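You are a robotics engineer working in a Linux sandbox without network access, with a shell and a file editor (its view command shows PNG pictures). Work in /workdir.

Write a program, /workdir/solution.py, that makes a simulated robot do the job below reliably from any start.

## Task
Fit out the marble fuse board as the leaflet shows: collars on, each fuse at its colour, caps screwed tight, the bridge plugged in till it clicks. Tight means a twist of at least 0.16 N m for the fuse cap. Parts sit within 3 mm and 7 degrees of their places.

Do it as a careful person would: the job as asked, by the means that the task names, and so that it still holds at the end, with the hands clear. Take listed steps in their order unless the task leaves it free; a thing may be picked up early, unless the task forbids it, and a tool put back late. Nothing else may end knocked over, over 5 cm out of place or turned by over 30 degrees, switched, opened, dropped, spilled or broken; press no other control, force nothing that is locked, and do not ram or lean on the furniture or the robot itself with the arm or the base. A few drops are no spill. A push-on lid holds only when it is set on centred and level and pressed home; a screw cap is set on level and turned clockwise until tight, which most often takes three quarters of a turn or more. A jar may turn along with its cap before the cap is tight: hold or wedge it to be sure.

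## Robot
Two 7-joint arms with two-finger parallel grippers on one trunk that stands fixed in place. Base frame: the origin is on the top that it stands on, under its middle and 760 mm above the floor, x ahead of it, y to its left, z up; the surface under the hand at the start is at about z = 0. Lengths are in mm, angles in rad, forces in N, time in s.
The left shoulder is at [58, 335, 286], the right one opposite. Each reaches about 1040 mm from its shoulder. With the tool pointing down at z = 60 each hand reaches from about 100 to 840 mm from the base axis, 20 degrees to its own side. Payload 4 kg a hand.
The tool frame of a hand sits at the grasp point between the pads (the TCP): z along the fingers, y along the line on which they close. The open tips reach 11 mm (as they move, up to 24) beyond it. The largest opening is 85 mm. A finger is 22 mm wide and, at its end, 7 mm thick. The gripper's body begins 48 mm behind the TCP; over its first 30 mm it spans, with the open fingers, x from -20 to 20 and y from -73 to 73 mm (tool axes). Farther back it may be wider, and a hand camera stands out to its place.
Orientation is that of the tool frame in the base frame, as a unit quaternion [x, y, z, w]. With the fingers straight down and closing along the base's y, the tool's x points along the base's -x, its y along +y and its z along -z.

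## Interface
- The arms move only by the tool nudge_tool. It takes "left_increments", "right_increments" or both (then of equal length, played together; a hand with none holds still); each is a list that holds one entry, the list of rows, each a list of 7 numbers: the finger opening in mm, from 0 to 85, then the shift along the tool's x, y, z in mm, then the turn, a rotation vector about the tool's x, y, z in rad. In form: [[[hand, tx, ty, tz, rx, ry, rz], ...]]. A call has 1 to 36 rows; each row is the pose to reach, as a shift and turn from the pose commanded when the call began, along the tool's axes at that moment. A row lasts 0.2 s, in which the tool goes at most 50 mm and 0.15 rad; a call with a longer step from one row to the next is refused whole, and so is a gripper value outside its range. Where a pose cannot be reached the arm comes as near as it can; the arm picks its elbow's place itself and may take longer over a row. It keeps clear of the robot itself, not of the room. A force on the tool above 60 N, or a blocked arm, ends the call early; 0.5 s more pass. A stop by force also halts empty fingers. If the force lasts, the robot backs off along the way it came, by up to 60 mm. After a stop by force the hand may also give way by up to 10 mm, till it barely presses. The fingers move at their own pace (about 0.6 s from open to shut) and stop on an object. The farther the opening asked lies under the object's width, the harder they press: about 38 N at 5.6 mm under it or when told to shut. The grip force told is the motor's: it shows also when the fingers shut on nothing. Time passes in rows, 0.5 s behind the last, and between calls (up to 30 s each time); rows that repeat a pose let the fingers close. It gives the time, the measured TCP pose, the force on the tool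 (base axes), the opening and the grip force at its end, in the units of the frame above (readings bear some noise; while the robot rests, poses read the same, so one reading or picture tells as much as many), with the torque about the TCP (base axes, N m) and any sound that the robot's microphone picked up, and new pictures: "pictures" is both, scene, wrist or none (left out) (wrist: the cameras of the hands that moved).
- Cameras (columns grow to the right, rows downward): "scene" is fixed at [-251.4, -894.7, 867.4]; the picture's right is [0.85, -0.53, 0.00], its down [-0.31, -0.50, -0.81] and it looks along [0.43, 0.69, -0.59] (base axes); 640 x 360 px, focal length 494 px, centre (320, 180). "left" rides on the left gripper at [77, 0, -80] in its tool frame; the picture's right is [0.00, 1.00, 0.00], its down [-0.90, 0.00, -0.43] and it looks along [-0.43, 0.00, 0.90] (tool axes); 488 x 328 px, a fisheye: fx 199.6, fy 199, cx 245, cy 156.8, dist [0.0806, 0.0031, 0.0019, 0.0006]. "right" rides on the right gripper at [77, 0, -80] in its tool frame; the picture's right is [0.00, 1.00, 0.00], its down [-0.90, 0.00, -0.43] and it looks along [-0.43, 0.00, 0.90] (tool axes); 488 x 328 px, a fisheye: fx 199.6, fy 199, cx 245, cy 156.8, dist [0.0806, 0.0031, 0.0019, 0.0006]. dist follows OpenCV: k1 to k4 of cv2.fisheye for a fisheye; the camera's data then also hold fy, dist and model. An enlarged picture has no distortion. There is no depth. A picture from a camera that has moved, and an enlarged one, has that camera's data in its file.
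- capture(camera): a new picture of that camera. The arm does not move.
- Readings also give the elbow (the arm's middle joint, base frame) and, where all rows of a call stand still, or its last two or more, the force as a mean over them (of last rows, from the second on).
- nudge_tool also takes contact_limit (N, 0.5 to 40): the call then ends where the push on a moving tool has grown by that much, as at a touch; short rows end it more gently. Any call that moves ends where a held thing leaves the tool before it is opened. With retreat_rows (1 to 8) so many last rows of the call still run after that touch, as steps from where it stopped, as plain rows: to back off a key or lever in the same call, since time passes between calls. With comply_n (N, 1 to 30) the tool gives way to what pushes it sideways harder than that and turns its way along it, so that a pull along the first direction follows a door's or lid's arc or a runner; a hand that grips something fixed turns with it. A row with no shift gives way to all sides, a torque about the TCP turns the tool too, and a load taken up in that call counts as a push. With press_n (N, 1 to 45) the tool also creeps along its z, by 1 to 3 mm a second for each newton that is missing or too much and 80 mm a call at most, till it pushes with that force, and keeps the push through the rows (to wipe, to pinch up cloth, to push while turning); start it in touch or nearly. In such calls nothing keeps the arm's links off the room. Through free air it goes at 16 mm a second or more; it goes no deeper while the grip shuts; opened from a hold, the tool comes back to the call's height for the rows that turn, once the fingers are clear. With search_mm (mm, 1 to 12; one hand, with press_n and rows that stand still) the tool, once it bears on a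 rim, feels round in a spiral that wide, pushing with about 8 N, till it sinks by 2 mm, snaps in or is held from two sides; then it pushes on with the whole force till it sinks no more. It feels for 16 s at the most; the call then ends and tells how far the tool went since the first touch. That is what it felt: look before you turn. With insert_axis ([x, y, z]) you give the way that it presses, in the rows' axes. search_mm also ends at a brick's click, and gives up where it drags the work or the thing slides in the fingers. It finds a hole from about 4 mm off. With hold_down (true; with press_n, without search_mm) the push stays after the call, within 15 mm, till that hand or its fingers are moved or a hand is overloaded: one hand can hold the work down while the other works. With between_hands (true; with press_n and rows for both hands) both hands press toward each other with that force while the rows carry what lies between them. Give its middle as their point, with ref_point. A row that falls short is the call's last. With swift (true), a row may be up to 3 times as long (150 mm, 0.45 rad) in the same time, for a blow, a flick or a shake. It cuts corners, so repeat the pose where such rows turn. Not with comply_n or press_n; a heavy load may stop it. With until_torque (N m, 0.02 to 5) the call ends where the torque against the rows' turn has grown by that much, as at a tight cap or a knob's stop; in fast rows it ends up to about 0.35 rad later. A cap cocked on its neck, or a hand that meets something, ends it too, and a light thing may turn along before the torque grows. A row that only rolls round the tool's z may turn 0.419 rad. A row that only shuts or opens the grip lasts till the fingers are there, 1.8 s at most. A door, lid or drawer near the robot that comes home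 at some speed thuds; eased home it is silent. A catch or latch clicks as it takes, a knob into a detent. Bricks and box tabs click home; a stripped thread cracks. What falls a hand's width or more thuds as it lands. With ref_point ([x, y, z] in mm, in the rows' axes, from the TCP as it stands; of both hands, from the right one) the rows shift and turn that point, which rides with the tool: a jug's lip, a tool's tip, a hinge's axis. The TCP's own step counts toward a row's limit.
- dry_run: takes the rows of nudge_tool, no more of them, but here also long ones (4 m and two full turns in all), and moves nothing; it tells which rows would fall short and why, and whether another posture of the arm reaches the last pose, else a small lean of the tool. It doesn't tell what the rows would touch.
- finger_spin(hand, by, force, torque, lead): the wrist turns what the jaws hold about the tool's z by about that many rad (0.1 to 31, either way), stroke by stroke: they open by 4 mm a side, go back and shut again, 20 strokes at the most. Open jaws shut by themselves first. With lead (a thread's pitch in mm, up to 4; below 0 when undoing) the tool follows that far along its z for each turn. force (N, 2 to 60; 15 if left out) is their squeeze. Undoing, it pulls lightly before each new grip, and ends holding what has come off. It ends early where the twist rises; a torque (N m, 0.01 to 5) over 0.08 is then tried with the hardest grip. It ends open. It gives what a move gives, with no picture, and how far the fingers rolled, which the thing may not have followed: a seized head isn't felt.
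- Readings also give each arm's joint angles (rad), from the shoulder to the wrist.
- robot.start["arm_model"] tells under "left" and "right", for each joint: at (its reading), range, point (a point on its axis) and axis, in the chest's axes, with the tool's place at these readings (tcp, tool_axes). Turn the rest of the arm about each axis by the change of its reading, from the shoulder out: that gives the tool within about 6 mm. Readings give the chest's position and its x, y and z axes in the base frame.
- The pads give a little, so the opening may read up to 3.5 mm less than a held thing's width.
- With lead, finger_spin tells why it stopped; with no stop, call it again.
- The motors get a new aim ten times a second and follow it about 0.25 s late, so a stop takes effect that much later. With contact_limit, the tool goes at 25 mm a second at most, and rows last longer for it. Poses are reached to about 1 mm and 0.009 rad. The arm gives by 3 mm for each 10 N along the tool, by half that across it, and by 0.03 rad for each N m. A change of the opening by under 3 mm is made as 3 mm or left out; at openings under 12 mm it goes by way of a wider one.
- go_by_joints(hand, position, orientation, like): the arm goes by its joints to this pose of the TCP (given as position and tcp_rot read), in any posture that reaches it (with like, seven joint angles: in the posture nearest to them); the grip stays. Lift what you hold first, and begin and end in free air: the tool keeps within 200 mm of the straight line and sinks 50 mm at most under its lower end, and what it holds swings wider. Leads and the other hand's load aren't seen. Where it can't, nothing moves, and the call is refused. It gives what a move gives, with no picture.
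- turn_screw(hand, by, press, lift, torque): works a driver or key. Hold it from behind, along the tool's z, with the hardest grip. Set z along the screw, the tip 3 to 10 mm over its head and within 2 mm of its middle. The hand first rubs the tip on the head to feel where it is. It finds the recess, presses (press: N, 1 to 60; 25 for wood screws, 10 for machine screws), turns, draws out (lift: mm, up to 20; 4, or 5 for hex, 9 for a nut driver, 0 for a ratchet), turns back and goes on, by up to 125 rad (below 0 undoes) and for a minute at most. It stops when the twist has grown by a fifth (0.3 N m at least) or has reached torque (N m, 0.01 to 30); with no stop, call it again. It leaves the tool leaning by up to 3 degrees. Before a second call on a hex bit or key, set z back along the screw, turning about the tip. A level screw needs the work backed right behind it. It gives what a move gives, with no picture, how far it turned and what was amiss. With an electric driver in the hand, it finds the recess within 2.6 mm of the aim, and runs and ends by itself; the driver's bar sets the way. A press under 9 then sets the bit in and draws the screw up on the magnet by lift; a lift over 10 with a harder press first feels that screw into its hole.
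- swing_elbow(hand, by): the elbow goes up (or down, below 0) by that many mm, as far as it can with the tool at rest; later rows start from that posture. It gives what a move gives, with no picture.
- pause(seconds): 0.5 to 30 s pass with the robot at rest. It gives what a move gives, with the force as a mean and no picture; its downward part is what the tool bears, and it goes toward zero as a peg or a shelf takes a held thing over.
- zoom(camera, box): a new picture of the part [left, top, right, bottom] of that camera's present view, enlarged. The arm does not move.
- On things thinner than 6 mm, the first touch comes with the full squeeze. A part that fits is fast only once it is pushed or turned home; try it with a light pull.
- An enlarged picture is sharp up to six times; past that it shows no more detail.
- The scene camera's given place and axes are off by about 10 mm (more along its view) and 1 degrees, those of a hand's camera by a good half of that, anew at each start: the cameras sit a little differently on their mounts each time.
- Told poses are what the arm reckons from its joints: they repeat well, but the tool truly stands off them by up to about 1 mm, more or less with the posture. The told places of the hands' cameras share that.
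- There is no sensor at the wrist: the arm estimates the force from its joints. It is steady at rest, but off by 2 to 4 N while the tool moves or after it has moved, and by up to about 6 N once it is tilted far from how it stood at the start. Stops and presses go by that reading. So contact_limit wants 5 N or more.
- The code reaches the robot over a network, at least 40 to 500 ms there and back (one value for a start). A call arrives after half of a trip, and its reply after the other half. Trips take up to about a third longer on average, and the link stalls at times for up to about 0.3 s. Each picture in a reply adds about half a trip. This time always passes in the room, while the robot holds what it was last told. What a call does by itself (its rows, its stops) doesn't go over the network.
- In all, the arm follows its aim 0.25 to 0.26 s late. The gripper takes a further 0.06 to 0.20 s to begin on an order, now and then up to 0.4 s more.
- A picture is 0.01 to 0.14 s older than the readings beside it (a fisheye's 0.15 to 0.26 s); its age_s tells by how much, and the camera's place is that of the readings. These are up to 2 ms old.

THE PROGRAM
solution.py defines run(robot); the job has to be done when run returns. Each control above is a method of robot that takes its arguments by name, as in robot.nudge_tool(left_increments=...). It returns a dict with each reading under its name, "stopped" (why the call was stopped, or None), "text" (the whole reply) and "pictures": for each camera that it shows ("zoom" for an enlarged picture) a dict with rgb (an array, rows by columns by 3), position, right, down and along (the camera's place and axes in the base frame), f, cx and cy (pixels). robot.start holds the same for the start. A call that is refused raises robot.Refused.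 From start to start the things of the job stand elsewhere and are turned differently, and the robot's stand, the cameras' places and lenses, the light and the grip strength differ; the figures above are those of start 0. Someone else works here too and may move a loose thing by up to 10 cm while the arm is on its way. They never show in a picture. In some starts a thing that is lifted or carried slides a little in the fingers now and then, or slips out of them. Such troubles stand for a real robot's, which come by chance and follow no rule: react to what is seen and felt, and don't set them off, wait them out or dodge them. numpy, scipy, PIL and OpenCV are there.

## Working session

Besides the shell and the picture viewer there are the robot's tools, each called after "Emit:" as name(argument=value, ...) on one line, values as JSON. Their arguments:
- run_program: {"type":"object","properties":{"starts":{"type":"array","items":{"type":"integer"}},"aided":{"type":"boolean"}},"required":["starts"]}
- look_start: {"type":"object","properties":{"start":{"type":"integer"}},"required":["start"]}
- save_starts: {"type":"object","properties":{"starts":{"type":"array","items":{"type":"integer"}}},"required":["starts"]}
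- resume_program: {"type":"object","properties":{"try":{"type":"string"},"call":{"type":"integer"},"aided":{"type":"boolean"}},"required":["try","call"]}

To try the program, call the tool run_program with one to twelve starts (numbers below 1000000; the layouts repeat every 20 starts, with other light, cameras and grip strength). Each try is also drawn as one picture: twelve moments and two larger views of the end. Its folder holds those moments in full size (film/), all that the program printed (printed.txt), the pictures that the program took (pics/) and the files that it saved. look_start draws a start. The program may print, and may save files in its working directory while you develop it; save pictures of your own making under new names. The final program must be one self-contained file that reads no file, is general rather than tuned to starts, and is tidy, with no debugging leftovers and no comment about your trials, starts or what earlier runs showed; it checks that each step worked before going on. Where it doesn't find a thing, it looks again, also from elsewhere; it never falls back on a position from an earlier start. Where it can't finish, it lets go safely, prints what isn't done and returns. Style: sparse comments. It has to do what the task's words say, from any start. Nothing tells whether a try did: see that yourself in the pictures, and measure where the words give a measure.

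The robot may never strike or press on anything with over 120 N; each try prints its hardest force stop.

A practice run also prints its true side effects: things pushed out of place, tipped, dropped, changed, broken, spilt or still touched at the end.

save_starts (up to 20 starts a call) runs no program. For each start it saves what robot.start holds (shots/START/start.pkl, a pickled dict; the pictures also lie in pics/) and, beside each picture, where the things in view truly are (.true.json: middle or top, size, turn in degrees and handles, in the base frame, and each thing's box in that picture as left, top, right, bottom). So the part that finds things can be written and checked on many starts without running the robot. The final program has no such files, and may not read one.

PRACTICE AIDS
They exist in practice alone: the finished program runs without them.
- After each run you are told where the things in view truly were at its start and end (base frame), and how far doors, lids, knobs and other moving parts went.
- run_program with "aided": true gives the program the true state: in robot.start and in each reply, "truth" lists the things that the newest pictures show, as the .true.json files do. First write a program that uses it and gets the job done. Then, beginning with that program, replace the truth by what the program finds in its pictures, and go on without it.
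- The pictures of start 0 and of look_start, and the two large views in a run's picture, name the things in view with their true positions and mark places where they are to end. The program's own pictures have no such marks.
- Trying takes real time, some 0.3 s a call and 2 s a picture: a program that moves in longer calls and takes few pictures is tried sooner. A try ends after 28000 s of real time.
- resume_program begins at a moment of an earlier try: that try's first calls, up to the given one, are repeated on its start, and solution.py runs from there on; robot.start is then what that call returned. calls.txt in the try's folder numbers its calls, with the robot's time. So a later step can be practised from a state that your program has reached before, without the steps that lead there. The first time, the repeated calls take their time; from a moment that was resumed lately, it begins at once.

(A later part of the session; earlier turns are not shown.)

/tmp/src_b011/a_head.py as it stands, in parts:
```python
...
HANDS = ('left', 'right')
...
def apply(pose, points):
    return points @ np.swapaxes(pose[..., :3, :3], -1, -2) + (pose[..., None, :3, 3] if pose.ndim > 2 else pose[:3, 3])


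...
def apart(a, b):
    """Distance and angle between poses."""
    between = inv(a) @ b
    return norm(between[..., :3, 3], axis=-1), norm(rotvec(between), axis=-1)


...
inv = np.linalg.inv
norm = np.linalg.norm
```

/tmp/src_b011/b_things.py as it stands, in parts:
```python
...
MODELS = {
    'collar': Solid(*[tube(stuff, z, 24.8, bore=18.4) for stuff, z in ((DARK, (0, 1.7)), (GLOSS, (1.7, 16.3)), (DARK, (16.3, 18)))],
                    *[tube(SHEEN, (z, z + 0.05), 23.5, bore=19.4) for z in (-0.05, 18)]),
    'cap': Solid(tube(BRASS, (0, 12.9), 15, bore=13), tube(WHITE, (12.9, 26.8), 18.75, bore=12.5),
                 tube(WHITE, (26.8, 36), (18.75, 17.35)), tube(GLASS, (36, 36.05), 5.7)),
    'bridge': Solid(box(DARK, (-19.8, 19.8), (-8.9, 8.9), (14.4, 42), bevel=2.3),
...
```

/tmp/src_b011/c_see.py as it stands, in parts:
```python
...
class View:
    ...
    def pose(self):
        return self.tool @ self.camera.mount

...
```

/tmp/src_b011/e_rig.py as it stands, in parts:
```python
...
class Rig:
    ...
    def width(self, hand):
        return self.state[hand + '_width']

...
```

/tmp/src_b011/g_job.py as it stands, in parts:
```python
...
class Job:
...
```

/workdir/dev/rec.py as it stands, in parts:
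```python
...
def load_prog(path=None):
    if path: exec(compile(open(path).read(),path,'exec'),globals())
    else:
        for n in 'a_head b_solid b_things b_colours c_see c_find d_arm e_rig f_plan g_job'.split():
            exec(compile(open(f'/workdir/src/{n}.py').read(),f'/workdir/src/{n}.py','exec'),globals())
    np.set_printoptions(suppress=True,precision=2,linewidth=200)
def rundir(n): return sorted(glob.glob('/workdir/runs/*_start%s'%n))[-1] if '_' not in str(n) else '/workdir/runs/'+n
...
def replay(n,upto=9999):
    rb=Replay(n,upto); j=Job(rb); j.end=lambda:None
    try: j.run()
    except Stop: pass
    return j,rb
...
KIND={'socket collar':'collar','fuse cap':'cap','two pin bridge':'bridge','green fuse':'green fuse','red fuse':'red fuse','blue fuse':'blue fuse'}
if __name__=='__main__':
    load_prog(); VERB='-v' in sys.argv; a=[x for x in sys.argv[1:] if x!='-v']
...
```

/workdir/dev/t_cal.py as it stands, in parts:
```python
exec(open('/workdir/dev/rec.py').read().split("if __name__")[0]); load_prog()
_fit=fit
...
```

```bash
cd /workdir; cat > /tmp/loads.py <<'EOF'
exec(open('/workdir/dev/rec.py').read().split("if __name__")[0])
n=sys.argv[1]
load_prog(rundir(n)+'/program.py')
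log=[]
sl=Job.see_load
def see_load(s,views):
    load=s.rig.load; h0=load.hold.copy(); ok=True
    try: sl(s,views)
    except Trouble: ok=False; raise
    finally:
        tr=[t for t in s.rig.robot.truth if KIND.get(t['name'])==load.kind]; T=s.rig.pose(load.hand); mid=apply(T@load.hold,MODELS[load.kind].middle)
        t=min(tr,key=lambda t:norm(mid-t['centre'])) if tr else None
        vs=[]
        for v in views:
            v=copy.copy(v); vs.append(dict(rgb=np.clip(v.rgb,0,255).astype(np.float16),f=v.f,centre=v.centre,tool=v.tool,mount=v.camera.mount,white=v.camera.white,hands=[(round(s.rig.width(h)),s.rig.pose(h)) for h in HANDS]))
        log.append(dict(n=n,k=s.rig.robot.k-1,kind=load.kind,tool=T,before=h0,after=load.hold.copy(),ok=ok,truth=t,views=vs,width=s.rig.width(load.hand),board=s.scene.board))
Job.see_load=see_load
j,rb=replay(n)
pickle.dump(log,open('/tmp/loads_%s.pkl'%n,'wb'))
EOF
(for n in 202 204 205 206 208 209; do python3 /tmp/loads.py $n 2>&1 | grep -i "diverg\|error"; done &  for n in 210 211 213 214 216 217; do python3 /tmp/loads.py $n 2>&1 | grep -i "diverg\|error"; done; wait); python3 - <<'EOF'
exec(open('/workdir/dev/rec.py').read().split("if __name__")[0])
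load_prog()
for f in sorted(glob.glob('/tmp/loads_*.pkl')):
    for l in pickle.load(open(f,'rb')):
        m=MODELS[l['kind']].middle; t=l['truth']
        if t is None: continue
        e=[apply(l[k],m)-apply(inv(l['tool']),np.array(t['centre'])) for k in('before','after')]
        if l['kind']=='bridge' or norm(e[1])>3 or not l['ok']: print(l['n'],l['k'],l['kind'],'w%.0f'%l['width'],len(l['views']),l['ok'],'before',e[0].round(1),'after',e[1].round(1),'rot %.2f'%apart(l['before'],l['after'])[1],'tilt est %.0f true %s'%(np.degrees(np.arccos((l['tool']@l['after'])[2,2])),t['tilt']))
EOF
```

```text
202 80 collar w50 1 True before [-1.8  0.1  2.8] after [-1.8  0.   2.8] rot 0.01 tilt est 0 true 2
202 109 collar w50 1 True before [-0.3 -0.6 -0.3] after [-2.  -1.   2.2] rot 0.04 tilt est 3 true 1
202 257 cap w38 2 True before [ 0.6 -0.4 -0.1] after [-1.   0.6  2.9] rot 0.02 tilt est 82 true 81
202 328 bridge w42 2 True before [ 1.8 -0.  -0. ] after [-0.5 -0.3 -0.1] rot 0.04 tilt est 41 true 41
202 340 bridge w40 1 True before [ 0.9  0.2 -0.7] after [-17.    0.2  30.6] rot 0.26 tilt est 15 true 1
202 342 bridge w40 1 True before [-17.3  -0.4  31.1] after [-17.8  -5.2  31.8] rot 0.03 tilt est 2 true 15
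202 345 bridge w40 1 True before [-17.7  -4.9  32.1] after [-18.2  -5.1  32.7] rot 0.01 tilt est 0 true 17
202 403 bridge w40 2 False before [ 9.1 -1.  14.3] after [ 9.1 -1.  14.3] rot 0.00 tilt est 42 true 77
202 409 bridge w40 2 False before [ 9.5 -1.2 14.2] after [ 9.5 -1.2 14.2] rot 0.00 tilt est 42 true 76
202 439 bridge w40 2 True before [-2.8  0.1 -8.9] after [ 0.4 -0.3 -0.4] rot 0.13 tilt est 66 true 65
202 448 bridge w18 1 True before [ 0.1 -0.3  0.8] after [-0.2  0.1  2. ] rot 0.00 tilt est 0 true 1
202 451 bridge w18 1 True before [-0.8  0.5  1.3] after [-0.8  0.5  1.1] rot 0.01 tilt est 0 true 1
204 168 cap w37 1 True before [ 0.8 -0.1  0.3] after [-1.4  0.5  2.6] rot 0.02 tilt est 1 true 1
204 290 bridge w42 2 True before [-0.4  0.7 -4. ] after [0.  0.4 0.8] rot 0.01 tilt est 46 true 45
204 301 bridge w40 1 True before [ 0.  -0.2 -0.4] after [-1.2 -0.3  1.1] rot 0.01 tilt est 1 true 2
204 304 bridge w40 1 True before [-0.8  0.7  1.5] after [-0.7  0.8  1.4] rot 0.00 tilt est 0 true 2
205 62 collar w49 1 True before [-1.3 -0.9  3.4] after [-1.7 -0.9  3.9] rot 0.00 tilt est 0 true 3
205 93 collar w50 1 True before [-0.2 -0.   0.7] after [-2.8 -0.2  4.8] rot 0.05 tilt est 3 true 0
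205 96 collar w50 1 True before [-3.  -0.4  4. ] after [-4.1 -0.4  5.4] rot 0.02 tilt est 1 true 3
205 199 collar w49 1 True before [-0.1 -0.   0.5] after [-1.8 -0.1  3. ] rot 0.08 tilt est 5 true 1
205 202 collar w49 1 True before [-2.8  0.1  3.8] after [-3.4  0.4  4.6] rot 0.03 tilt est 2 true 3
205 403 bridge w40 2 True before [ 0.1 -0.3  0.1] after [-0.2 -0.3  0.4] rot 0.03 tilt est 62 true 60
205 412 bridge w18 1 True before [ 0.9 -0.3  0.3] after [ 0.3 -0.6  1.5] rot 0.01 tilt est 0 true 1
205 415 bridge w18 1 True before [-0.  -0.7  0.8] after [-0.6 -0.8  1.4] rot 0.02 tilt est 1 true 1
206 57 collar w49 1 True before [-2.  -0.3  7.4] after [-4.1  0.6  4.6] rot 0.04 tilt est 2 true 0
206 60 collar w49 1 True before [-3.7  0.7  4. ] after [-4.1  0.6  4.4] rot 0.01 tilt est 0 true 3
206 75 collar w50 1 True before [-0.3  0.1 -0. ] after [-2.6  0.   1.9] rot 0.05 tilt est 3 true 0
206 91 collar w50 1 True before [0.7 0.9 0.4] after [-1.9  1.2  3. ] rot 0.05 tilt est 3 true 0
206 94 collar w50 1 True before [-1.7 -0.   2.9] after [-2.4 -0.2  3.4] rot 0.02 tilt est 1 true 3
206 286 bridge w42 2 True before [-4.3  0.1  2.1] after [ 0.2 -0.3 -0.4] rot 0.14 tilt est 45 true 42
206 307 bridge w40 1 True before [-2.2 -0.6 -1.7] after [-1.2  0.5  0.8] rot 0.03 tilt est 1 true 5
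206 310 bridge w40 1 True before [-1.5  0.4  1.8] after [-1.5  0.4  1.8] rot 0.01 tilt est 1 true 4
208 61 collar w50 1 True before [ 1.3  0.8 -1. ] after [-2.3  0.2  3. ] rot 0.02 tilt est 1 true 1
208 64 collar w50 1 True before [-2.4  0.7  3.9] after [-3.1  0.5  4.8] rot 0.01 tilt est 0 true 1
208 220 cap w37 1 True before [-0.3 -0.7  0.3] after [-2.  -0.4  2.9] rot 0.02 tilt est 1 true 1
208 317 bridge w42 2 True before [-0.3 -0.9  0.8] after [ 0.1 -0.7  0.6] rot 0.03 tilt est 57 true 57
208 335 bridge w40 1 True before [-0.4  0.  -0.7] after [-0.5  0.3  1.4] rot 0.02 tilt est 2 true 1
208 338 bridge w40 1 True before [-1.  -0.   1.1] after [-3.9  0.   7. ] rot 0.53 tilt est 30 true 2
208 340 bridge w40 1 True before [-3.6 -0.7  7.2] after [-5.1 -0.3  9.3] rot 0.03 tilt est 2 true 33
208 371 bridge w40 2 True before [ 3.5  0.5 -3.8] after [1.1 0.4 0.7] rot 0.01 tilt est 66 true 67
208 381 bridge w18 1 True before [-0.8 -0.1 -3.8] after [-0.7 -0.   1.6] rot 0.00 tilt est 0 true 0
208 384 bridge w18 1 True before [0.1 0.3 1.4] after [0.  0.3 1.3] rot 0.01 tilt est 1 true 1
209 61 collar w50 1 True before [-0.2  0.9  0.6] after [-4.1  1.   4. ] rot 0.00 tilt est 0 true 1
209 64 collar w50 1 True before [-3.7  0.7  4.2] after [-4.1  0.6  4.5] rot 0.00 tilt est 0 true 1
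209 69 collar w50 1 True before [-3.7  0.8  4.2] after [-2.8  0.7  2.8] rot 0.31 tilt est 17 true 14
209 71 collar w50 1 True before [-3.1  1.2  4. ] after [-2.1  1.4  2.2] rot 0.01 tilt est 0 true 3
209 74 collar w50 1 True before [-2.   0.7  2. ] after [-2.6  0.6  2.7] rot 0.01 tilt est 0 true 4
209 87 collar w49 1 True before [ 0.6  0.1 -0.7] after [-2.4  0.3  2.5] rot 0.05 tilt est 3 true 0
209 90 collar w49 1 True before [-1.9 -0.   3. ] after [-2.2 -0.1  3.6] rot 0.02 tilt est 1 true 3
209 327 bridge w42 2 True before [-0.  -0.7 -0.3] after [-0.1  0.5 -0.9] rot 0.01 tilt est 50 true 50
209 337 bridge w40 1 True before [ 0.2 -0.4  0.3] after [-0.4  0.3  0.3] rot 0.03 tilt est 2 true 0
209 340 bridge w40 1 True before [-1.   0.9  0.5] after [-0.6  1.  -0.1] rot 0.02 tilt est 1 true 2
210 54 collar w50 1 True before [ 1.2  1.1 -0. ] after [-1.2  0.4  4.2] rot 0.04 tilt est 2 true 1
210 57 collar w50 1 True before [-1.6 -0.4  3.4] after [-2.7 -0.2  5. ] rot 0.02 tilt est 1 true 2
210 119 collar w49 1 True before [ 0.3 -0.5  0.5] after [-0.9 -0.8  3.1] rot 0.05 tilt est 3 true 1
210 122 collar w49 1 True before [-1.4  0.1  3.7] after [-1.9 -0.1  4.5] rot 0.01 tilt est 1 true 4
210 136 collar w50 1 True before [-0.  -0.   0.4] after [-1.  -0.   4.2] rot 0.06 tilt est 3 true 2
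210 139 collar w50 1 True before [-1.1  0.1  4.1] after [-1.3  0.3  4.4] rot 0.01 tilt est 1 true 5
210 156 collar w49 1 True before [-0.7 -0.9  1.8] after [-8.5 -1.3 17.1] rot 0.22 tilt est 12 true 3
210 158 collar w49 1 True before [-7.9 -0.9 16.9] after [-5.4 -2.1 15. ] rot 0.07 tilt est 4 true 16
210 160 collar w49 1 True before [-5.7 -2.4 15.2] after [-5.5 -2.6 15.2] rot 0.01 tilt est 1 true 20
210 353 bridge w42 2 True before [ 0.1 -0.   1.2] after [ 0.5  0.5 -0.1] rot 0.03 tilt est 58 true 58
210 364 bridge w40 1 True before [-0.3  0.2 -0.6] after [-0.  -0.4 -0.1] rot 0.01 tilt est 0 true 2
210 367 bridge w40 1 True before [-0.  -0.5  0.7] after [ 0.1 -0.4  0.2] rot 0.01 tilt est 1 true 2
211 49 collar w49 1 True before [ 1.6 -0.   0.6] after [-1.5 -0.6  4.6] rot 0.05 tilt est 3 true 1
211 52 collar w49 1 True before [-2.1 -0.1  4.6] after [-3.  -0.2  5.9] rot 0.02 tilt est 1 true 3
211 66 collar w50 1 True before [1.  0.9 1.3] after [-1.   0.8  4. ] rot 0.04 tilt est 2 true 1
211 69 collar w50 1 True before [-0.8  0.   2.8] after [-1.  -0.   3.1] rot 0.02 tilt est 1 true 3
211 86 collar w50 1 True before [-0.6  0.6  2.8] after [-0.8  0.6  2.9] rot 0.01 tilt est 1 true 3
211 157 cap w37 1 True before [-2.5  0.6  2.9] after [-2.   0.6  2.4] rot 0.00 tilt est 0 true 2
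211 289 bridge w40 2 True before [1.  0.2 0.4] after [ 1.6  1.5 -0.3] rot 0.01 tilt est 45 true 45
211 298 bridge w18 1 True before [-0.9  0.2  0.2] after [-1.1 -0.2  1. ] rot 0.01 tilt est 1 true 1
211 301 bridge w18 1 True before [-0.6  0.4  1.4] after [-0.9  0.4  1.6] rot 0.01 tilt est 0 true 0
213 65 collar w49 1 True before [ 2.1  0.1 -0.4] after [-0.9 -0.2  4.3] rot 0.04 tilt est 2 true 0
213 68 collar w49 1 True before [-1.3 -0.6  3.8] after [-1.8 -0.4  4.3] rot 0.01 tilt est 1 true 2
213 82 collar w50 1 True before [ 0.  -0.6  0.4] after [-0.8 -1.3  2.9] rot 0.05 tilt est 3 true 1
213 85 collar w50 1 True before [-0.7 -1.3  2.5] after [-1.1 -1.3  3. ] rot 0.00 tilt est 0 true 4
213 236 cap w38 1 True before [-0.  -0.6  1.9] after [-1.8 -0.5  2.5] rot 0.04 tilt est 2 true 2
213 332 bridge w42 2 True before [ 0.7 -0.2 -0.3] after [-0.6  0.6  1.7] rot 0.02 tilt est 50 true 49
213 353 bridge w40 1 True before [ 1.7 -0.2 -0.4] after [0.4 0.  0.9] rot 0.03 tilt est 2 true 0
213 356 bridge w40 1 True before [ 0.4 -0.2  0.9] after [ 0.4 -0.1  0.9] rot 0.00 tilt est 0 true 2
214 62 collar w50 1 True before [0.  0.4 0.1] after [-2.2  0.2  2.9] rot 0.03 tilt est 2 true 1
214 65 collar w50 1 True before [-2.5  0.2  2.1] after [-3.9 -0.2  3.8] rot 0.01 tilt est 1 true 1
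214 82 collar w49 1 True before [-2.1  0.5  1.4] after [-10.9  -0.   16.5] rot 0.14 tilt est 8 true 3
214 84 collar w49 1 True before [-10.2  -0.8  17.3] after [-10.3  -0.8  17.4] rot 0.00 tilt est 0 true 11
214 305 bridge w42 2 True before [-0.2 -0.6  0.4] after [-0.  -0.2  0. ] rot 0.03 tilt est 48 true 47
214 316 bridge w40 1 True before [-0.7 -0.2  0.4] after [-1.6 -0.2  2.6] rot 0.01 tilt est 0 true 2
214 319 bridge w40 1 True before [-0.8  0.4  2.3] after [-0.9  0.3  2.5] rot 0.01 tilt est 1 true 2
216 67 collar w49 1 True before [ 0.9  0.7 -0.6] after [-3.1  0.8  3.4] rot 0.01 tilt est 1 true 0
216 70 collar w49 1 True before [-3.   1.5  4.3] after [-3.2  1.   4.5] rot 0.01 tilt est 1 true 1
216 85 collar w50 1 True before [-0.2  0.7 -0.1] after [-2.8  0.6  3. ] rot 0.00 tilt est 0 true 0
216 88 collar w50 1 True before [-2.4  0.7  2.7] after [-3.2  0.5  3.6] rot 0.01 tilt est 1 true 0
216 103 collar w50 1 True before [1.6 0.6 0.1] after [-1.6 -0.1  3.5] rot 0.00 tilt est 0 true 0
216 106 collar w50 1 True before [-2.7  0.1  3.7] after [-4.  -0.6  5.8] rot 0.03 tilt est 2 true 0
216 301 bridge w42 2 True before [ 1.4 -0.9 -0.1] after [-0.8 -0.3  1.3] rot 0.04 tilt est 47 true 48
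216 312 bridge w40 1 True before [ 2.6 -0.2 -4.7] after [ 1.1 -0.1  1.5] rot 0.04 tilt est 3 true 1
216 315 bridge w40 1 True before [ 0.5 -0.4  0.4] after [ 0.1 -0.5  1. ] rot 0.01 tilt est 1 true 2
217 90 collar w50 1 True before [0.5 0.2 2.5] after [-0.4  0.6  3. ] rot 0.04 tilt est 2 true 2
217 298 bridge w42 2 True before [ 1.1 -0.2 -4.8] after [ 0.3  0.9 -0.3] rot 0.02 tilt est 45 true 44
217 309 bridge w40 1 True before [-1.1 -0.   0.1] after [-0.7  0.3  0.5] rot 0.02 tilt est 1 true 1
217 312 bridge w40 1 True before [-0.5  0.9  0.8] after [ 3.2 -0.3 -5. ] rot 0.01 tilt est 1 true 2
217 314 bridge w40 1 True before [ 3.1 -1.3 -5.1] after [  6.8  -0.1 -10.9] rot 0.01 tilt est 1 true 3
217 316 bridge w40 1 True before [  6.7   0.6 -11. ] after [  7.5   0.6 -12.6] rot 0.03 tilt est 2 true 3
```

```bash
cd /workdir; wc -l src/* dev/*; cat dev/build.sh dev/mk.sh; cat src/a_head* src/b_*
```

```text
    64 src/a_head.py
    35 src/b_colours.py
   117 src/b_solid.py
    62 src/b_things.py
   320 src/c_find.py
   206 src/c_see.py
   122 src/d_arm.py
   177 src/e_rig.py
   261 src/f_plan.py
   579 src/g_job.py
     2 dev/build.sh
    10 dev/cal.pkl
    15 dev/cal_old.pkl
   291 dev/cases_far.pkl
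   175 dev/cases_near.pkl
    31 dev/dims.py
     5 dev/ed.py
    13 dev/events.py
    43 dev/exp_data.py
    85 dev/exp_lib.py
   137 dev/exp_phys.py
    28 dev/hooks.py
    18 dev/kin0.py
    61 dev/learn.py
    69 dev/lib0.py
    57 dev/load.py
     6 dev/mk.sh
   276 dev/mock.py
    13 dev/mont.py
  1963 dev/prog.py
    82 dev/rec.py
    10 dev/sc.py
    15 dev/t_board.py
    25 dev/t_bridge.py
    19 dev/t_cal.py
     8 dev/t_cls.py
    30 dev/t_conf.py
    11 dev/t_dbg.py
    19 dev/t_dims.py
    32 dev/t_dims2.py
    24 dev/t_find.py
    18 dev/t_hand.py
    14 dev/t_ik.py
    28 dev/t_ik2.py
    14 dev/t_lag.py
    17 dev/t_near.py
    16 dev/t_parts.py
    54 dev/tri.py
     7 dev/v1.py
     7 dev/v2.py
    20 dev/x_torque.py
  5711 total
#!/bin/sh
cd /workdir/src; cat a_head.py b_solid.py b_things.py b_colours.py c_see.py c_find.py d_arm.py e_rig.py f_plan.py g_job.py
#!/bin/sh
# dev build with recorder: mk.sh [sim limit] [real limit] [extra file]
cd /workdir; dev/build.sh > dev/prog.py
[ -n "$3" ] && cat "$3" >> dev/prog.py
{ cat dev/prog.py; echo "_LIMIT=${1:-900}; _REAL=${2:-7200}"; python3 -c "print('_SOURCE='+repr(open('dev/prog.py').read()))"; cat dev/hooks.py; } > solution.py
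python3 -c "import ast;ast.parse(open('solution.py').read())"
"""Fits out the marble fuse board: collars, fuses, caps, bridge.

Every thing is found by fitting a small solid model to pictures of the hand cameras.
Lengths are in mm and angles in rad; a pose is a 4 x 4 matrix.
"""
import copy
import dataclasses
import functools
import itertools
import re

import cv2
import numpy as np
from scipy import ndimage
from scipy.optimize import least_squares
from scipy.spatial import ConvexHull
from scipy.spatial.transform import Rotation, Slerp

HANDS = ('left', 'right')
OTHER = {'left': 'right', 'right': 'left'}
X, Y, Z = np.eye(3)


def shift(x=0.0, y=0.0, z=0.0):
    pose = np.eye(4)
    pose[:3, 3] = x, y, z
    return pose


def turn(vector):
    pose = np.eye(4)
    pose[:3, :3] = Rotation.from_rotvec(vector).as_matrix()
    return pose


def rotvec(pose):
    return Rotation.from_matrix(pose[..., :3, :3]).as_rotvec()


def apply(pose, points):
    return points @ np.swapaxes(pose[..., :3, :3], -1, -2) + (pose[..., None, :3, 3] if pose.ndim > 2 else pose[:3, 3])


def unit(v):
    return v / (np.linalg.norm(v, axis=-1, keepdims=True) + 1e-12)


def wrap(angle):
    return (angle + np.pi) % (2 * np.pi) - np.pi


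def apart(a, b):
    """Distance and angle between poses."""
    between = inv(a) @ b
    return norm(between[..., :3, 3], axis=-1), norm(rotvec(between), axis=-1)


def downward(yaw, lean=0.0):
    """Tool pointing down; a positive lean raises the side that carries the camera."""
    return turn(Z * yaw) @ np.diag([-1.0, 1.0, -1.0, 1.0]) @ turn(Y * lean)


inv = np.linalg.inv
norm = np.linalg.norm


# Shades of each stuff, in hundredths of a natural log: weight; the mean lightness, redness and blueness;
# their spreads; and how redness goes with lightness, and blueness with both.
COLOURS = (
    (WHITE, 0.15, 495, 10, -20, 25, 7, 9, 0.0, 0.0, -1.2),
    (WHITE, 0.90, 538, 0, 0, 24, 4.5, 5.5, -0.09, 0.12, -0.5),
    (BRASS, 0.08, 385, 35, -146, 29, 13, 28, -0.12, -0.8, 0.0),
    (BRASS, 0.15, 440, 29, -176, 26, 7, 27, -0.08, 1.1, -1.1),
    (BRASS, 0.25, 495, 21, -72, 28, 6, 17, -0.14, 0.4, -2.5),
    (DARK, 0.30, 370, 40, -80, 32, 8, 27, -0.09, -0.4, -1.5),
    (DARK, 0.30, 350, 8, -12, 45, 14, 12, 0.0, 0.0, -0.5),
    (DARK, 0.60, 435, 16, -14, 36, 8, 8, -0.16, 0.1, -0.6),
    (GREEN, 0.15, 435, -75, -65, 35, 20, 16, 0.2, 0.2, 0.3),
    (GREEN, 0.55, 484, -58, -47, 28, 14, 9, 0.5, 0.14, 0.6),
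    (RED, 0.25, 430, 115, -70, 35, 20, 26, -0.4, 0.45, -0.7),
    (RED, 0.40, 492, 80, -21, 25, 16, 11, -0.6, 0.15, -0.4),
    (BLUE, 0.15, 440, -60, 56, 35, 28, 13, 0.0, 0.0, -0.25),
    (BLUE, 0.50, 502, -42, 46, 25, 14, 10, 0.5, 0.0, -0.6),
    (WOOD, 0.15, 440, 35, -92, 30, 8, 25, -0.08, 0.1, -3.5),
    (WOOD, 1.20, 513, 21, -36, 25, 6, 10, -0.2, 0.27, -1.4),
    (TABLE, 1.30, 486, -24, -8, 24, 7, 5.5, 0.09, 0.08, 0.15),
    (TABLE, 0.25, 435, -23, -13, 35, 8, 8, 0.0, 0.07, 0.0),
)
LOOKS = np.eye(STUFFS, dtype=np.float32)
LOOKS[OTHER_STUFF] = 0
LOOKS[BRASS, [WOOD, WHITE]] = 0.3
LOOKS[DARK, WHITE] = 0.2
LOOKS[WHITE, WOOD] = 0.2
LOOKS[[GREEN, RED, BLUE], DARK] = 0.25
LOOKS[GLASS] = 1 - LOOKS[WHITE]
LOOKS[GLOSS, [DARK, BRASS, WOOD, TABLE, WHITE]] = 1.0, 0.8, 0.6, 0.4, 0.3
LOOKS[SHEEN, [DARK, WHITE]] = 1.0, 0.8
LIGHTNESS = np.full(STUFFS, 0.5)
LIGHTNESS[[WHITE, DARK, GLASS, GLOSS, OTHER_STUFF]] = 1.0, 0.0, 0.3, 0.3, 0.7


# ---------------------------------------------------------------- solid models

STUFFS = 12
OTHER_STUFF, WHITE, BRASS, DARK, GREEN, RED, BLUE, WOOD, TABLE, GLASS, GLOSS, SHEEN = range(STUFFS)


def box(stuff, x, y, z, bevel=0.0):
    return 'box', (x[0], y[0], z[0], x[1], y[1], z[1], bevel, stuff)


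def tube(stuff, z, radius, bore=0.0, at=(0.0, 0.0)):
    low, high = radius if isinstance(radius, tuple) else (radius, radius)
    return 'tube', (*at, *z, low, high, bore, stuff)


class Solid:
    """Boxes and upright, possibly tapered or hollow cylinders, each of one stuff."""

    def __init__(self, *pieces, pitch=2.0):
        self.boxes = np.array([p for kind, p in pieces if kind == 'box'], float).reshape(-1, 8)
        self.tubes = np.array([p for kind, p in pieces if kind == 'tube'], float).reshape(-1, 8)
        self.stuff = np.r_[self.boxes[:, 7], self.tubes[:, 7]].astype(int)
        self.pitch = pitch
        edges = [e for b in self.boxes for e in self.box_edges(b)] + [e for t in self.tubes for e in self.rims(t)]
        self.edges = np.concatenate(edges)
        self.low, self.high = self.edges[:, :3].min(0), self.edges[:, :3].max(0)
        self.middle = (self.low + self.high) / 2
        self.radius = norm(self.edges[:, :3] - self.middle, axis=1).max()

    def spread(self, length):
        count = int(np.clip(length / self.pitch, 1, 48))
        return (np.arange(count) + 0.5) / count

    def box_edges(self, b):
        """Rows of place, direction, the way in to the centre of the bevel, and its radius."""
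        for k, i, j in ((0, 1, 2), (1, 2, 0), (2, 0, 1)):
            s = self.spread(b[k + 3] - b[k] - 2 * b[6])
            for high_i, high_j in itertools.product((0, 1), repeat=2):
                rows = np.zeros((len(s), 10))
                rows[:, k] = b[k] + b[6] + s * (b[k + 3] - b[k] - 2 * b[6])
                rows[:, [i, j, 3 + k, 9]] = b[i + 3 * high_i], b[j + 3 * high_j], 1, b[6]
                rows[:, [6 + i, 6 + j]] = b[6] * (1 - 2 * high_i), b[6] * (1 - 2 * high_j)
                yield rows

    def rims(self, t):
        for z, r in ((t[2], t[4]), (t[3], t[5]), (t[2], t[6]), (t[3], t[6])):
            if r > 0:
                a = 2 * np.pi * self.spread(max(2 * np.pi * r, 12 * self.pitch))
                rows = np.zeros((len(a), 10))
                rows[:, :5] = np.c_[t[0] + r * np.cos(a), t[1] + r * np.sin(a), 0 * a + z, -np.sin(a), np.cos(a)]
                yield rows

    def outline(self, eye):
        """All edges, with the flanks of the cylinders as they are seen from the eye."""
        rows = [self.edges]
        for x, y, z0, z1, r0, r1, _, _ in self.tubes[self.tubes[:, 3] - self.tubes[:, 2] > 1.5]:
            to = eye - (x, y, z0)
            cosine = (r0 + (r1 - r0) * to[2] / (z1 - z0)) / (norm(to[:2]) + 1e-9)
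            s = self.spread(z1 - z0)[:, None]
            for sign in (1, -1) if abs(cosine) < 1 else ():
                a = np.arctan2(to[1], to[0]) + sign * np.arccos(cosine)
                low, high = (np.array([x + r * np.cos(a), y + r * np.sin(a), z]) for r, z in ((r0, z0), (r1, z1)))
                rows.append(np.c_[low + s * (high - low), 0 * s + unit(high - low), np.zeros((len(s), 4))])
        return np.concatenate(rows)

    def cast(self, eye, rays):
        """Distance to the first hit, and its stuff, for each ray."""
        rays = np.where(np.abs(rays) < 1e-7, 1e-7, rays).astype(np.float32)
        dx, dy, dz = rays.T[:, :, None]
        near = ((self.boxes[:, :3] - eye).astype(np.float32)[None] / rays[:, None]).T
        far = ((self.boxes[:, 3:6] - eye).astype(np.float32)[None] / rays[:, None]).T
        enter, leave = np.minimum(near, far).max(0).T, np.maximum(near, far).min(0).T
        hits = [np.where((enter <= leave) & (enter > 0), enter, np.inf)]
        if len(self.tubes):
            x, y, z0, z1, r0, r1, bore, _ = (self.tubes - [*eye, eye[2], 0, 0, 0, 0]).T.astype(np.float32)
            slope = (r1 - r0) / (z1 - z0)
            best = np.full((len(rays), len(x)), np.inf, np.float32)
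            for z, r in ((z0, r0), (z1, r1)):
                t = z / dz
                off = (t * dx - x) ** 2 + (t * dy - y) ** 2
                best = np.where((off <= r * r) & (off >= bore * bore) & (t > 0) & (t < best), t, best)
            for r, k, sign in ((r0 - slope * z0, slope, -1), (bore, 0 * slope, 1)):
                a = dx * dx + dy * dy - (k * dz) ** 2 + 1e-9
                b = dx * x + dy * y + k * r * dz
                square = b * b - a * (x * x + y * y - r * r)
                t = (b + sign * np.sqrt(np.maximum(square, 0))) / a
                best = np.where((square > 0) & (t * dz >= z0) & (t * dz <= z1) & (t > 0) & (t < best), t, best)
            hits.append(best)
        hits = np.concatenate(hits, 1)
        far = hits.min(1)
        return far, np.where(np.isfinite(far), self.stuff[hits.argmin(1)], OTHER_STUFF)

    def distance(self, points):
        """Signed distance from the surface, with the bores filled."""
        best = np.full(points.shape[:-1], np.inf, np.float32)
        x, y, z = np.moveaxis(points, -1, 0)
        gaps = [(np.maximum(b[0] - x, x - b[3]), np.maximum(b[1] - y, y - b[4]), np.maximum(b[2] - z, z - b[5]))
                for b in self.boxes]
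        gaps += [(np.hypot(x - t[0], y - t[1]) - max(t[4], t[5]), np.maximum(t[2] - z, z - t[3])) for t in self.tubes]
        for gap in gaps:
            gap = np.array(gap)
            best = np.minimum(best, norm(np.maximum(gap, 0), axis=0) + np.minimum(gap.max(0), 0))
        return best


def cast_all(things, eye, rays):
    """Like Solid.cast for pairs of solid and pose; also tells which of them was hit."""
    far, stuff, which = np.full(len(rays), np.inf), np.zeros(len(rays), int), np.full(len(rays), -1)
    for k, (solid, pose) in enumerate(things):
        to = apply(pose, solid.middle) - eye
        near = np.flatnonzero(to @ to - np.maximum(rays @ to, 0) ** 2 < solid.radius ** 2 + 25)
        t, s = solid.cast(apply(inv(pose), eye), rays[near] @ pose[:3, :3])
        front = t < far[near]
        far[near[front]], stuff[near[front]], which[near[front]] = t[front], s[front], k
    return far, stuff, which


SOCKETS = {'green': (-68.0, -14.0), 'red': (0.0, -14.0), 'blue': (68.0, -14.0)}
PAINT = {'green': GREEN, 'red': RED, 'blue': BLUE}
PLUG = (66.0, 49.0)


def board_model():
    pieces = [box(WHITE, (-107, 107), (-75, 75), (0, 20), bevel=3),
              box(WHITE, (-93, 6), (39, 59), (20, 33)),
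              box(WHITE, (PLUG[0] - 23, PLUG[0] + 23), (PLUG[1] - 12, PLUG[1] + 12), (20, 38))]
    pieces += [tube(BRASS, (33, 35.4), 3.4, at=(x, 49)) for x in range(-80, 0, 18)]
    pieces += [tube(DARK, (38, 38.1), 2.7, at=(PLUG[0] + x, PLUG[1])) for x in (-9.5, 9.5)]
    for colour, (x, y) in SOCKETS.items():
        pieces += [box(PAINT[colour], (x - 28.9, x + 28.9), (-70, -46), (20, 20.2)),
                   box(WHITE, (x - 27.8, x + 27.8), (y - 27.8, y + 27.8), (20, 25.5)),
                   tube(WHITE, (25.5, 36), 26, at=(x, y)),
                   tube(BRASS, (36, 58.3), 17.3, bore=15.6, at=(x, y)),
                   tube(OTHER_STUFF, (36, 54), 15.5, at=(x, y))]
    return Solid(*pieces, pitch=3.0)


def fuse_model(paint):
    return Solid(tube(BRASS, (0, 6), 4), tube(WHITE, (6, 12), (6, 11)), tube(WHITE, (12, 24.7), 11),
                 tube(paint, (24.7, 44.5), 11.1), tube(WHITE, (44.5, 46.3), (11, 10.7)), tube(BRASS, (46.3, 50), 8.8),
                 tube(paint, (50, 50.1), 6), pitch=1.5)


BOARD = board_model()
PLATE = box(WOOD, (-75, 75), (-115, 115), (0, 10))
PLATES = (Solid(PLATE, box(WOOD, (25, 55), (-110, 110), (10, 32)), pitch=4.0),
          Solid(PLATE, box(WOOD, (28, 52), (-100, -50), (10, 26)), pitch=3.0))
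MODELS = {
    'collar': Solid(*[tube(stuff, z, 24.8, bore=18.4) for stuff, z in ((DARK, (0, 1.7)), (GLOSS, (1.7, 16.3)), (DARK, (16.3, 18)))],
                    *[tube(SHEEN, (z, z + 0.05), 23.5, bore=19.4) for z in (-0.05, 18)]),
    'cap': Solid(tube(BRASS, (0, 12.9), 15, bore=13), tube(WHITE, (12.9, 26.8), 18.75, bore=12.5),
                 tube(WHITE, (26.8, 36), (18.75, 17.35)), tube(GLASS, (36, 36.05), 5.7)),
    'bridge': Solid(box(DARK, (-19.8, 19.8), (-8.9, 8.9), (14.4, 42), bevel=2.3),
                    *[tube(BRASS, (0.3, 14.4), 2.2, at=(x, 0)) for x in (-9.5, 9.5)], pitch=1.5),
    **{colour + ' fuse': fuse_model(paint) for colour, paint in PAINT.items()},
}
KEY_STUFF = {'collar': DARK, 'bridge': DARK, 'cap': WHITE, **{c + ' fuse': paint for c, paint in PAINT.items()}}
ARM_BASE = Solid(tube(OTHER_STUFF, (0, 290), 56), pitch=12.0)


def tip_reach(opening):
    """How far the finger tips stand out beyond the TCP; the fingers swing on links."""
    return np.sqrt(57.15 ** 2 - (opening / 2 - 4.9) ** 2) - 32.04


@functools.lru_cache(maxsize=None)
def hand_model(opening):
    half, tip = opening / 2, tip_reach(opening)
    pieces = [box(DARK, (-20, 20), (-40, 40), (-85, -48)), box(DARK, (-48, 42), (-42, 42), (-140, -72)),
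              box(DARK, (-45, 85), (-45, 45), (-170, -135)), box(DARK, (60, 102), (-25, 25), (-115, -70))]
    for side in (-1, 1):
        for x, y, z in ((11, (half, half + 7.5), (tip - 37.5, tip)),
                        (10, (half + 7.5, half + 12), (tip - 37.5, tip - 16)),
                        (15, (half + 1, half + 24), (tip - 50, tip - 33)),
                        (20, (min(half, 20), min(half + 42, 73)), (-85, tip - 48))):
            pieces.append(box(DARK, (-x, x), sorted(side * v for v in y), z))
    return Solid(*pieces, pitch=7.0)
```

```bash
cd /workdir; cat src/c_see.py
```

```text
# ---------------------------------------------------------------- seeing

FLAT = (10, 10, 0.4, 0.002, 0.002, 0.1)
ROUGHLY_FLAT = (10, 10, 8, 0.015, 0.015, 0.1)
MOUNT_DOUBT = (6, 6, 10, 0.012, 0.012, 0.012)
SURE = 0.3


def colour_table():
    """For each colour, with the marble at 200, the chance of each stuff."""
    levels = np.log((np.arange(48) + 0.5) ** 2 / 8 + 12)
    r, g, b = (c.ravel() for c in np.meshgrid(levels, levels, levels, indexing='ij'))
    tone = np.c_[(r + g + b) / 3, r - g, b - g] * 100
    odds = np.zeros((len(tone), STUFFS))
    odds[:, OTHER_STUFF] = 2e-8
    for stuff, weight, light, red, blue, *spread, red_slope, blue_slope, blue_by_red in COLOURS:
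        off = tone - (light, red, blue)
        off[:, 2] -= blue_slope * off[:, 0] + blue_by_red * off[:, 1]
        off[:, 1] -= red_slope * off[:, 0]
        odds[:, stuff] += weight / np.prod(spread) * (1 + np.sum((off / spread) ** 2, 1) / 12) ** -7.5
    return (odds / odds.sum(1, keepdims=True)).astype(np.float32).reshape(48, 48, 48, STUFFS)


class Camera:
    """What is known of a hand's camera: its place on the tool and the colour that it gives to marble."""

    table = None

    def __init__(self, mount):
        self.told = self.mount = mount
        self.white = np.array([185.0, 172.0, 158.0])
        if Camera.table is None:
            Camera.table = colour_table()

    def chances(self, colours):
        cell = np.clip(np.sqrt(colours * (1600 / self.white)), 0, 47).astype(np.uint8)
        return self.table[cell[..., 0], cell[..., 1], cell[..., 2]]


class View:
    """An enlarged picture, with the hands that stood in it."""

    def __init__(self, picture, camera, tool, hands):
        self.rgb = cv2.GaussianBlur(picture['rgb'].astype(np.float32), (0, 0), 0.7)
        self.f, self.centre = picture['f'], np.array([picture['cx'], picture['cy']]) - 0.5
        self.size = np.array(self.rgb.shape[1::-1])
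        self.camera, self.tool, self.hands = camera, tool, hands

    @property
    def pose(self):
        return self.tool @ self.camera.mount

    @property
    def eye(self):
        return self.pose[:3, 3]

    def project(self, points):
        local = apply(inv(self.pose), points)
        return local[..., :2] / np.maximum(local[..., 2:], 1e-3) * self.f + self.centre

    def rays(self, pixels):
        return unit(np.c_[(pixels - self.centre) / self.f, np.ones(len(pixels))]) @ self.pose[:3, :3].T

    def shows(self, pixels, margin=3):
        return np.all((pixels > margin) & (pixels < self.size - 1 - margin), -1)

    def colours(self, pixels):
        flat = np.clip(pixels, -9, 9999).reshape(-1, 2).astype(np.float32)
        rows = np.resize(flat, (len(flat) // 1024 + 1, 1024, 2))
        found = cv2.remap(self.rgb, rows, None, cv2.INTER_LINEAR, borderMode=cv2.BORDER_REPLICATE)
        return found.reshape(-1, 3)[:len(flat)].reshape(*pixels.shape[:-1], 3)

    def chances(self, pixels):
        return self.camera.chances(self.colours(pixels))

    def surface(self, solid, pose, others, count=22):
        """Pixels on a grid at which the solid shows, their stuff, and which share of it they are."""
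        pixels = self.project(apply(pose, solid.edges[:, :3]))
        low, high = np.clip([pixels.min(0), pixels.max(0)], -self.size, 2 * self.size)
        grid = np.stack(np.meshgrid(*np.linspace(low, high, count).T), -1).reshape(-1, 2)
        far, stuff, _ = cast_all([(solid, pose)], self.eye, self.rays(grid))
        grid, stuff, far = (a[np.isfinite(far)] for a in (grid, stuff, far))
        seen = self.shows(grid) & (cast_all([*others, *self.hands], self.eye, self.rays(grid))[0] > far - 3)
        return grid[seen], stuff[seen], seen.sum() / max(len(seen), 1)

    def likeness(self, solid, pose, others, count=22):
        """How well the colours agree with the solid at that pose, from 0 to 1."""
        pixels, stuff, _ = self.surface(solid, pose, others, count)
        match = np.sum(self.chances(pixels) * LOOKS[stuff], 1)
        kinds = [(np.sqrt(np.sum(stuff == s)), match[stuff == s].mean()) for s in set(stuff) - {OTHER_STUFF}]
        return sum(n * m for n, m in kinds) / (sum(n for n, _ in kinds) + 0.5)


class Edges:
    """The edges of a solid that a view should show, each with the steps in colour found across it."""

    def __init__(self, view, solid, pose, others, reach):
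        self.view = view
        eye = apply(inv(pose), view.eye)
        rows = solid.outline(eye)
        shown = view.shows(view.project(apply(pose, rows[:, :3])))
        rows, flank = rows[shown], np.flatnonzero(shown) >= len(solid.edges)
        sight = rows[:, :3] - eye
        depth = norm(sight, axis=1)
        across = unit(np.cross(rows[:, 3:6], sight))
        (far_a, a), (far_b, b) = (solid.cast(eye, unit(sight + s * across)) for s in (-0.12, 0.12))
        gap_a, gap_b = np.minimum(far_a - depth, 99), np.minimum(far_b - depth, 99)
        step = np.abs(gap_a - gap_b) > 2.5
        keep = (np.abs(np.minimum(gap_a, gap_b)) < np.where(flank, 5, 0.9)) & (step | (a != b) & (rows[:, 9] == 0))
        keep &= (a != OTHER_STUFF) | (b != OTHER_STUFF)
        keep &= norm(np.cross(rows[:, 3:6], unit(sight)), axis=1) > 0.3
        for side in (-1.5, 1.5):
            rays = unit(sight[keep] + side * across[keep]) @ pose[:3, :3].T
            keep[keep] = cast_all([*others, *view.hands], view.eye, rays)[0] > depth[keep] - 4
        outward = across * np.where(gap_a < gap_b, 1, -1)[:, None]
        self.points = (rows[:, :3] + rows[:, 6:9] + rows[:, 9:] * outward)[keep]
        self.count = len(self.points)
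        if not self.count:
            return
        world = apply(pose, self.points)
        self.start = view.project(world)
        along = unit(view.project(world + 0.1 * rows[keep, 3:6] @ pose[:3, :3].T) - self.start)
        normal = along[:, ::-1] * (1, -1)
        side = np.sum((view.project(world + 0.1 * across[keep] @ pose[:3, :3].T) - self.start) * normal, 1)
        self.normal = normal * np.sign(side)[:, None]
        self.scale = view.f / np.median(depth[keep])
        self.search(along, a[keep], b[keep], reach)

    def search(self, along, a, b, reach):
        pace = max(0.8, reach * self.scale / 14, self.scale / 5)
        width = int(np.clip(1.0 * self.scale / pace, 2, 5))
        half = int(reach * self.scale / pace) + width + 3
        offsets = np.arange(-half, half + 1) * pace
        line = self.start[:, None] + offsets[:, None] * self.normal[:, None]
        colours = np.mean([self.view.colours(line + s * pace * along[:, None]) for s in (-1.5, 0, 1.5)], 0)
        slope = norm(np.gradient(colours, axis=1), axis=2)
        strength = slope / (slope + 3 + 0.03 * colours.mean(2))
        chances = self.view.camera.chances(colours)
        is_a, is_b = (np.sum(chances * LOOKS[s][:, None], 2) for s in (a, b))
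        lead = is_a - is_b
        change = np.r_[-np.ones(width), 0, np.ones(width)] / -width
        change = ndimage.correlate1d(lead, change, axis=1, mode='nearest')
        change /= np.where((a == OTHER_STUFF) | (b == OTHER_STUFF), 0.8, 1.4)[:, None]
        lighter = -np.gradient(colours.mean(2), axis=1) * 1.7 / (slope + 1e-6)
        change += 0.5 * lighter * np.clip(LIGHTNESS[a] - LIGHTNESS[b], -0.6, 0.6)[:, None]
        before, after = np.roll(slope, 1, 1), np.roll(slope, -1, 1)
        peak = (slope >= before) & (slope > after) & self.view.shows(line, 1)
        peak[:, [0, -1]] = False
        self.offsets = offsets + pace * np.clip((after - before) / (4 * slope - 2 * after - 2 * before + 1e-6), -1, 1)
        self.quality = peak * strength ** 2 * np.clip(0.2 + change, 0, 1)

    def match(self, pose, blur):
        """For each edge, how far off the matching step lies, in pixels, and the weight of that match."""
        now = np.sum((self.view.project(apply(pose, self.points)) - self.start) * self.normal, 1)
        off = self.offsets - now[:, None]
        share = self.quality * np.exp(-0.5 * (off / (blur * self.scale + 0.4)) ** 2)
        total = share.sum(1)
        return np.sum(share * off, 1) / (total + 1e-9), total / (total + 0.12)

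    def slopes(self, pose, frame):
        """Change of each edge's offset with a shift and turn of the solid in that frame."""
        world = apply(pose, self.points)
        local = apply(inv(self.view.pose), world)
        push = np.c_[self.normal, -np.sum(self.normal * local[:, :2], 1) / local[:, 2]] * self.view.f / local[:, 2:]
        push = push @ self.view.pose[:3, :3].T @ frame[:3, :3]
        return np.c_[push, np.cross(apply(inv(frame), world), push)]


def nudged(frame, step):
    return frame @ shift(*step[:3]) @ turn(step[3:]) @ inv(frame)


def fit(solid, pose, views, others, doubt, axes=None, reach=5.0, mount_doubt=None):
    """The pose, near the one given, at which the solid's edges lie on those in the views, and their support.

    doubt is how far off the given pose may be: along and about the axes, or else those of the base.
    With mount_doubt the place of the camera on the tool is fitted too.
    """
    frame = shift(*apply(pose, solid.middle))
    if axes is not None:
        frame[:3, :3] = axes[:3, :3]
    prior = 1 / np.r_[doubt, [] if mount_doubt is None else mount_doubt] ** 2
    camera, given, state = views[0].camera, pose, np.zeros(len(prior))
    mount, support = camera.mount, 0.0
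    for span in [r for r in (reach, reach / 2, reach / 4) if r > 1.6] + [1.5]:
        sets = [e for e in (Edges(view, solid, pose, others, span) for view in views) if e.count > 5]
        if not sets:
            return pose, 0.0
        for blur in span * np.array([0.6, 0.45, 0.35, 0.25, 0.2, 0.2]):
            matrix, pull, weights = np.diag(prior), -prior * state, []
            for edges in sets:
                off, weight = edges.match(pose, blur)
                slopes = edges.slopes(pose, shift(*state[:3] @ frame[:3, :3].T) @ frame)
                if mount_doubt is not None:
                    slopes = np.c_[slopes, -edges.slopes(pose, edges.view.pose)]
                weights.append(weight)
                weight = weight * min(1, 60 / edges.count) / ((0.1 + 0.5 * blur) * edges.scale + 0.3) ** 2
                matrix, pull = matrix + slopes.T * weight @ slopes, pull + slopes.T * weight @ off
            state = state + np.linalg.solve(matrix, pull)
            pose = nudged(frame, state[:6]) @ given
            if mount_doubt is not None:
                camera.mount = mount @ nudged(np.eye(4), state[6:])
            support = np.concatenate(weights).mean()
    return pose, support
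```

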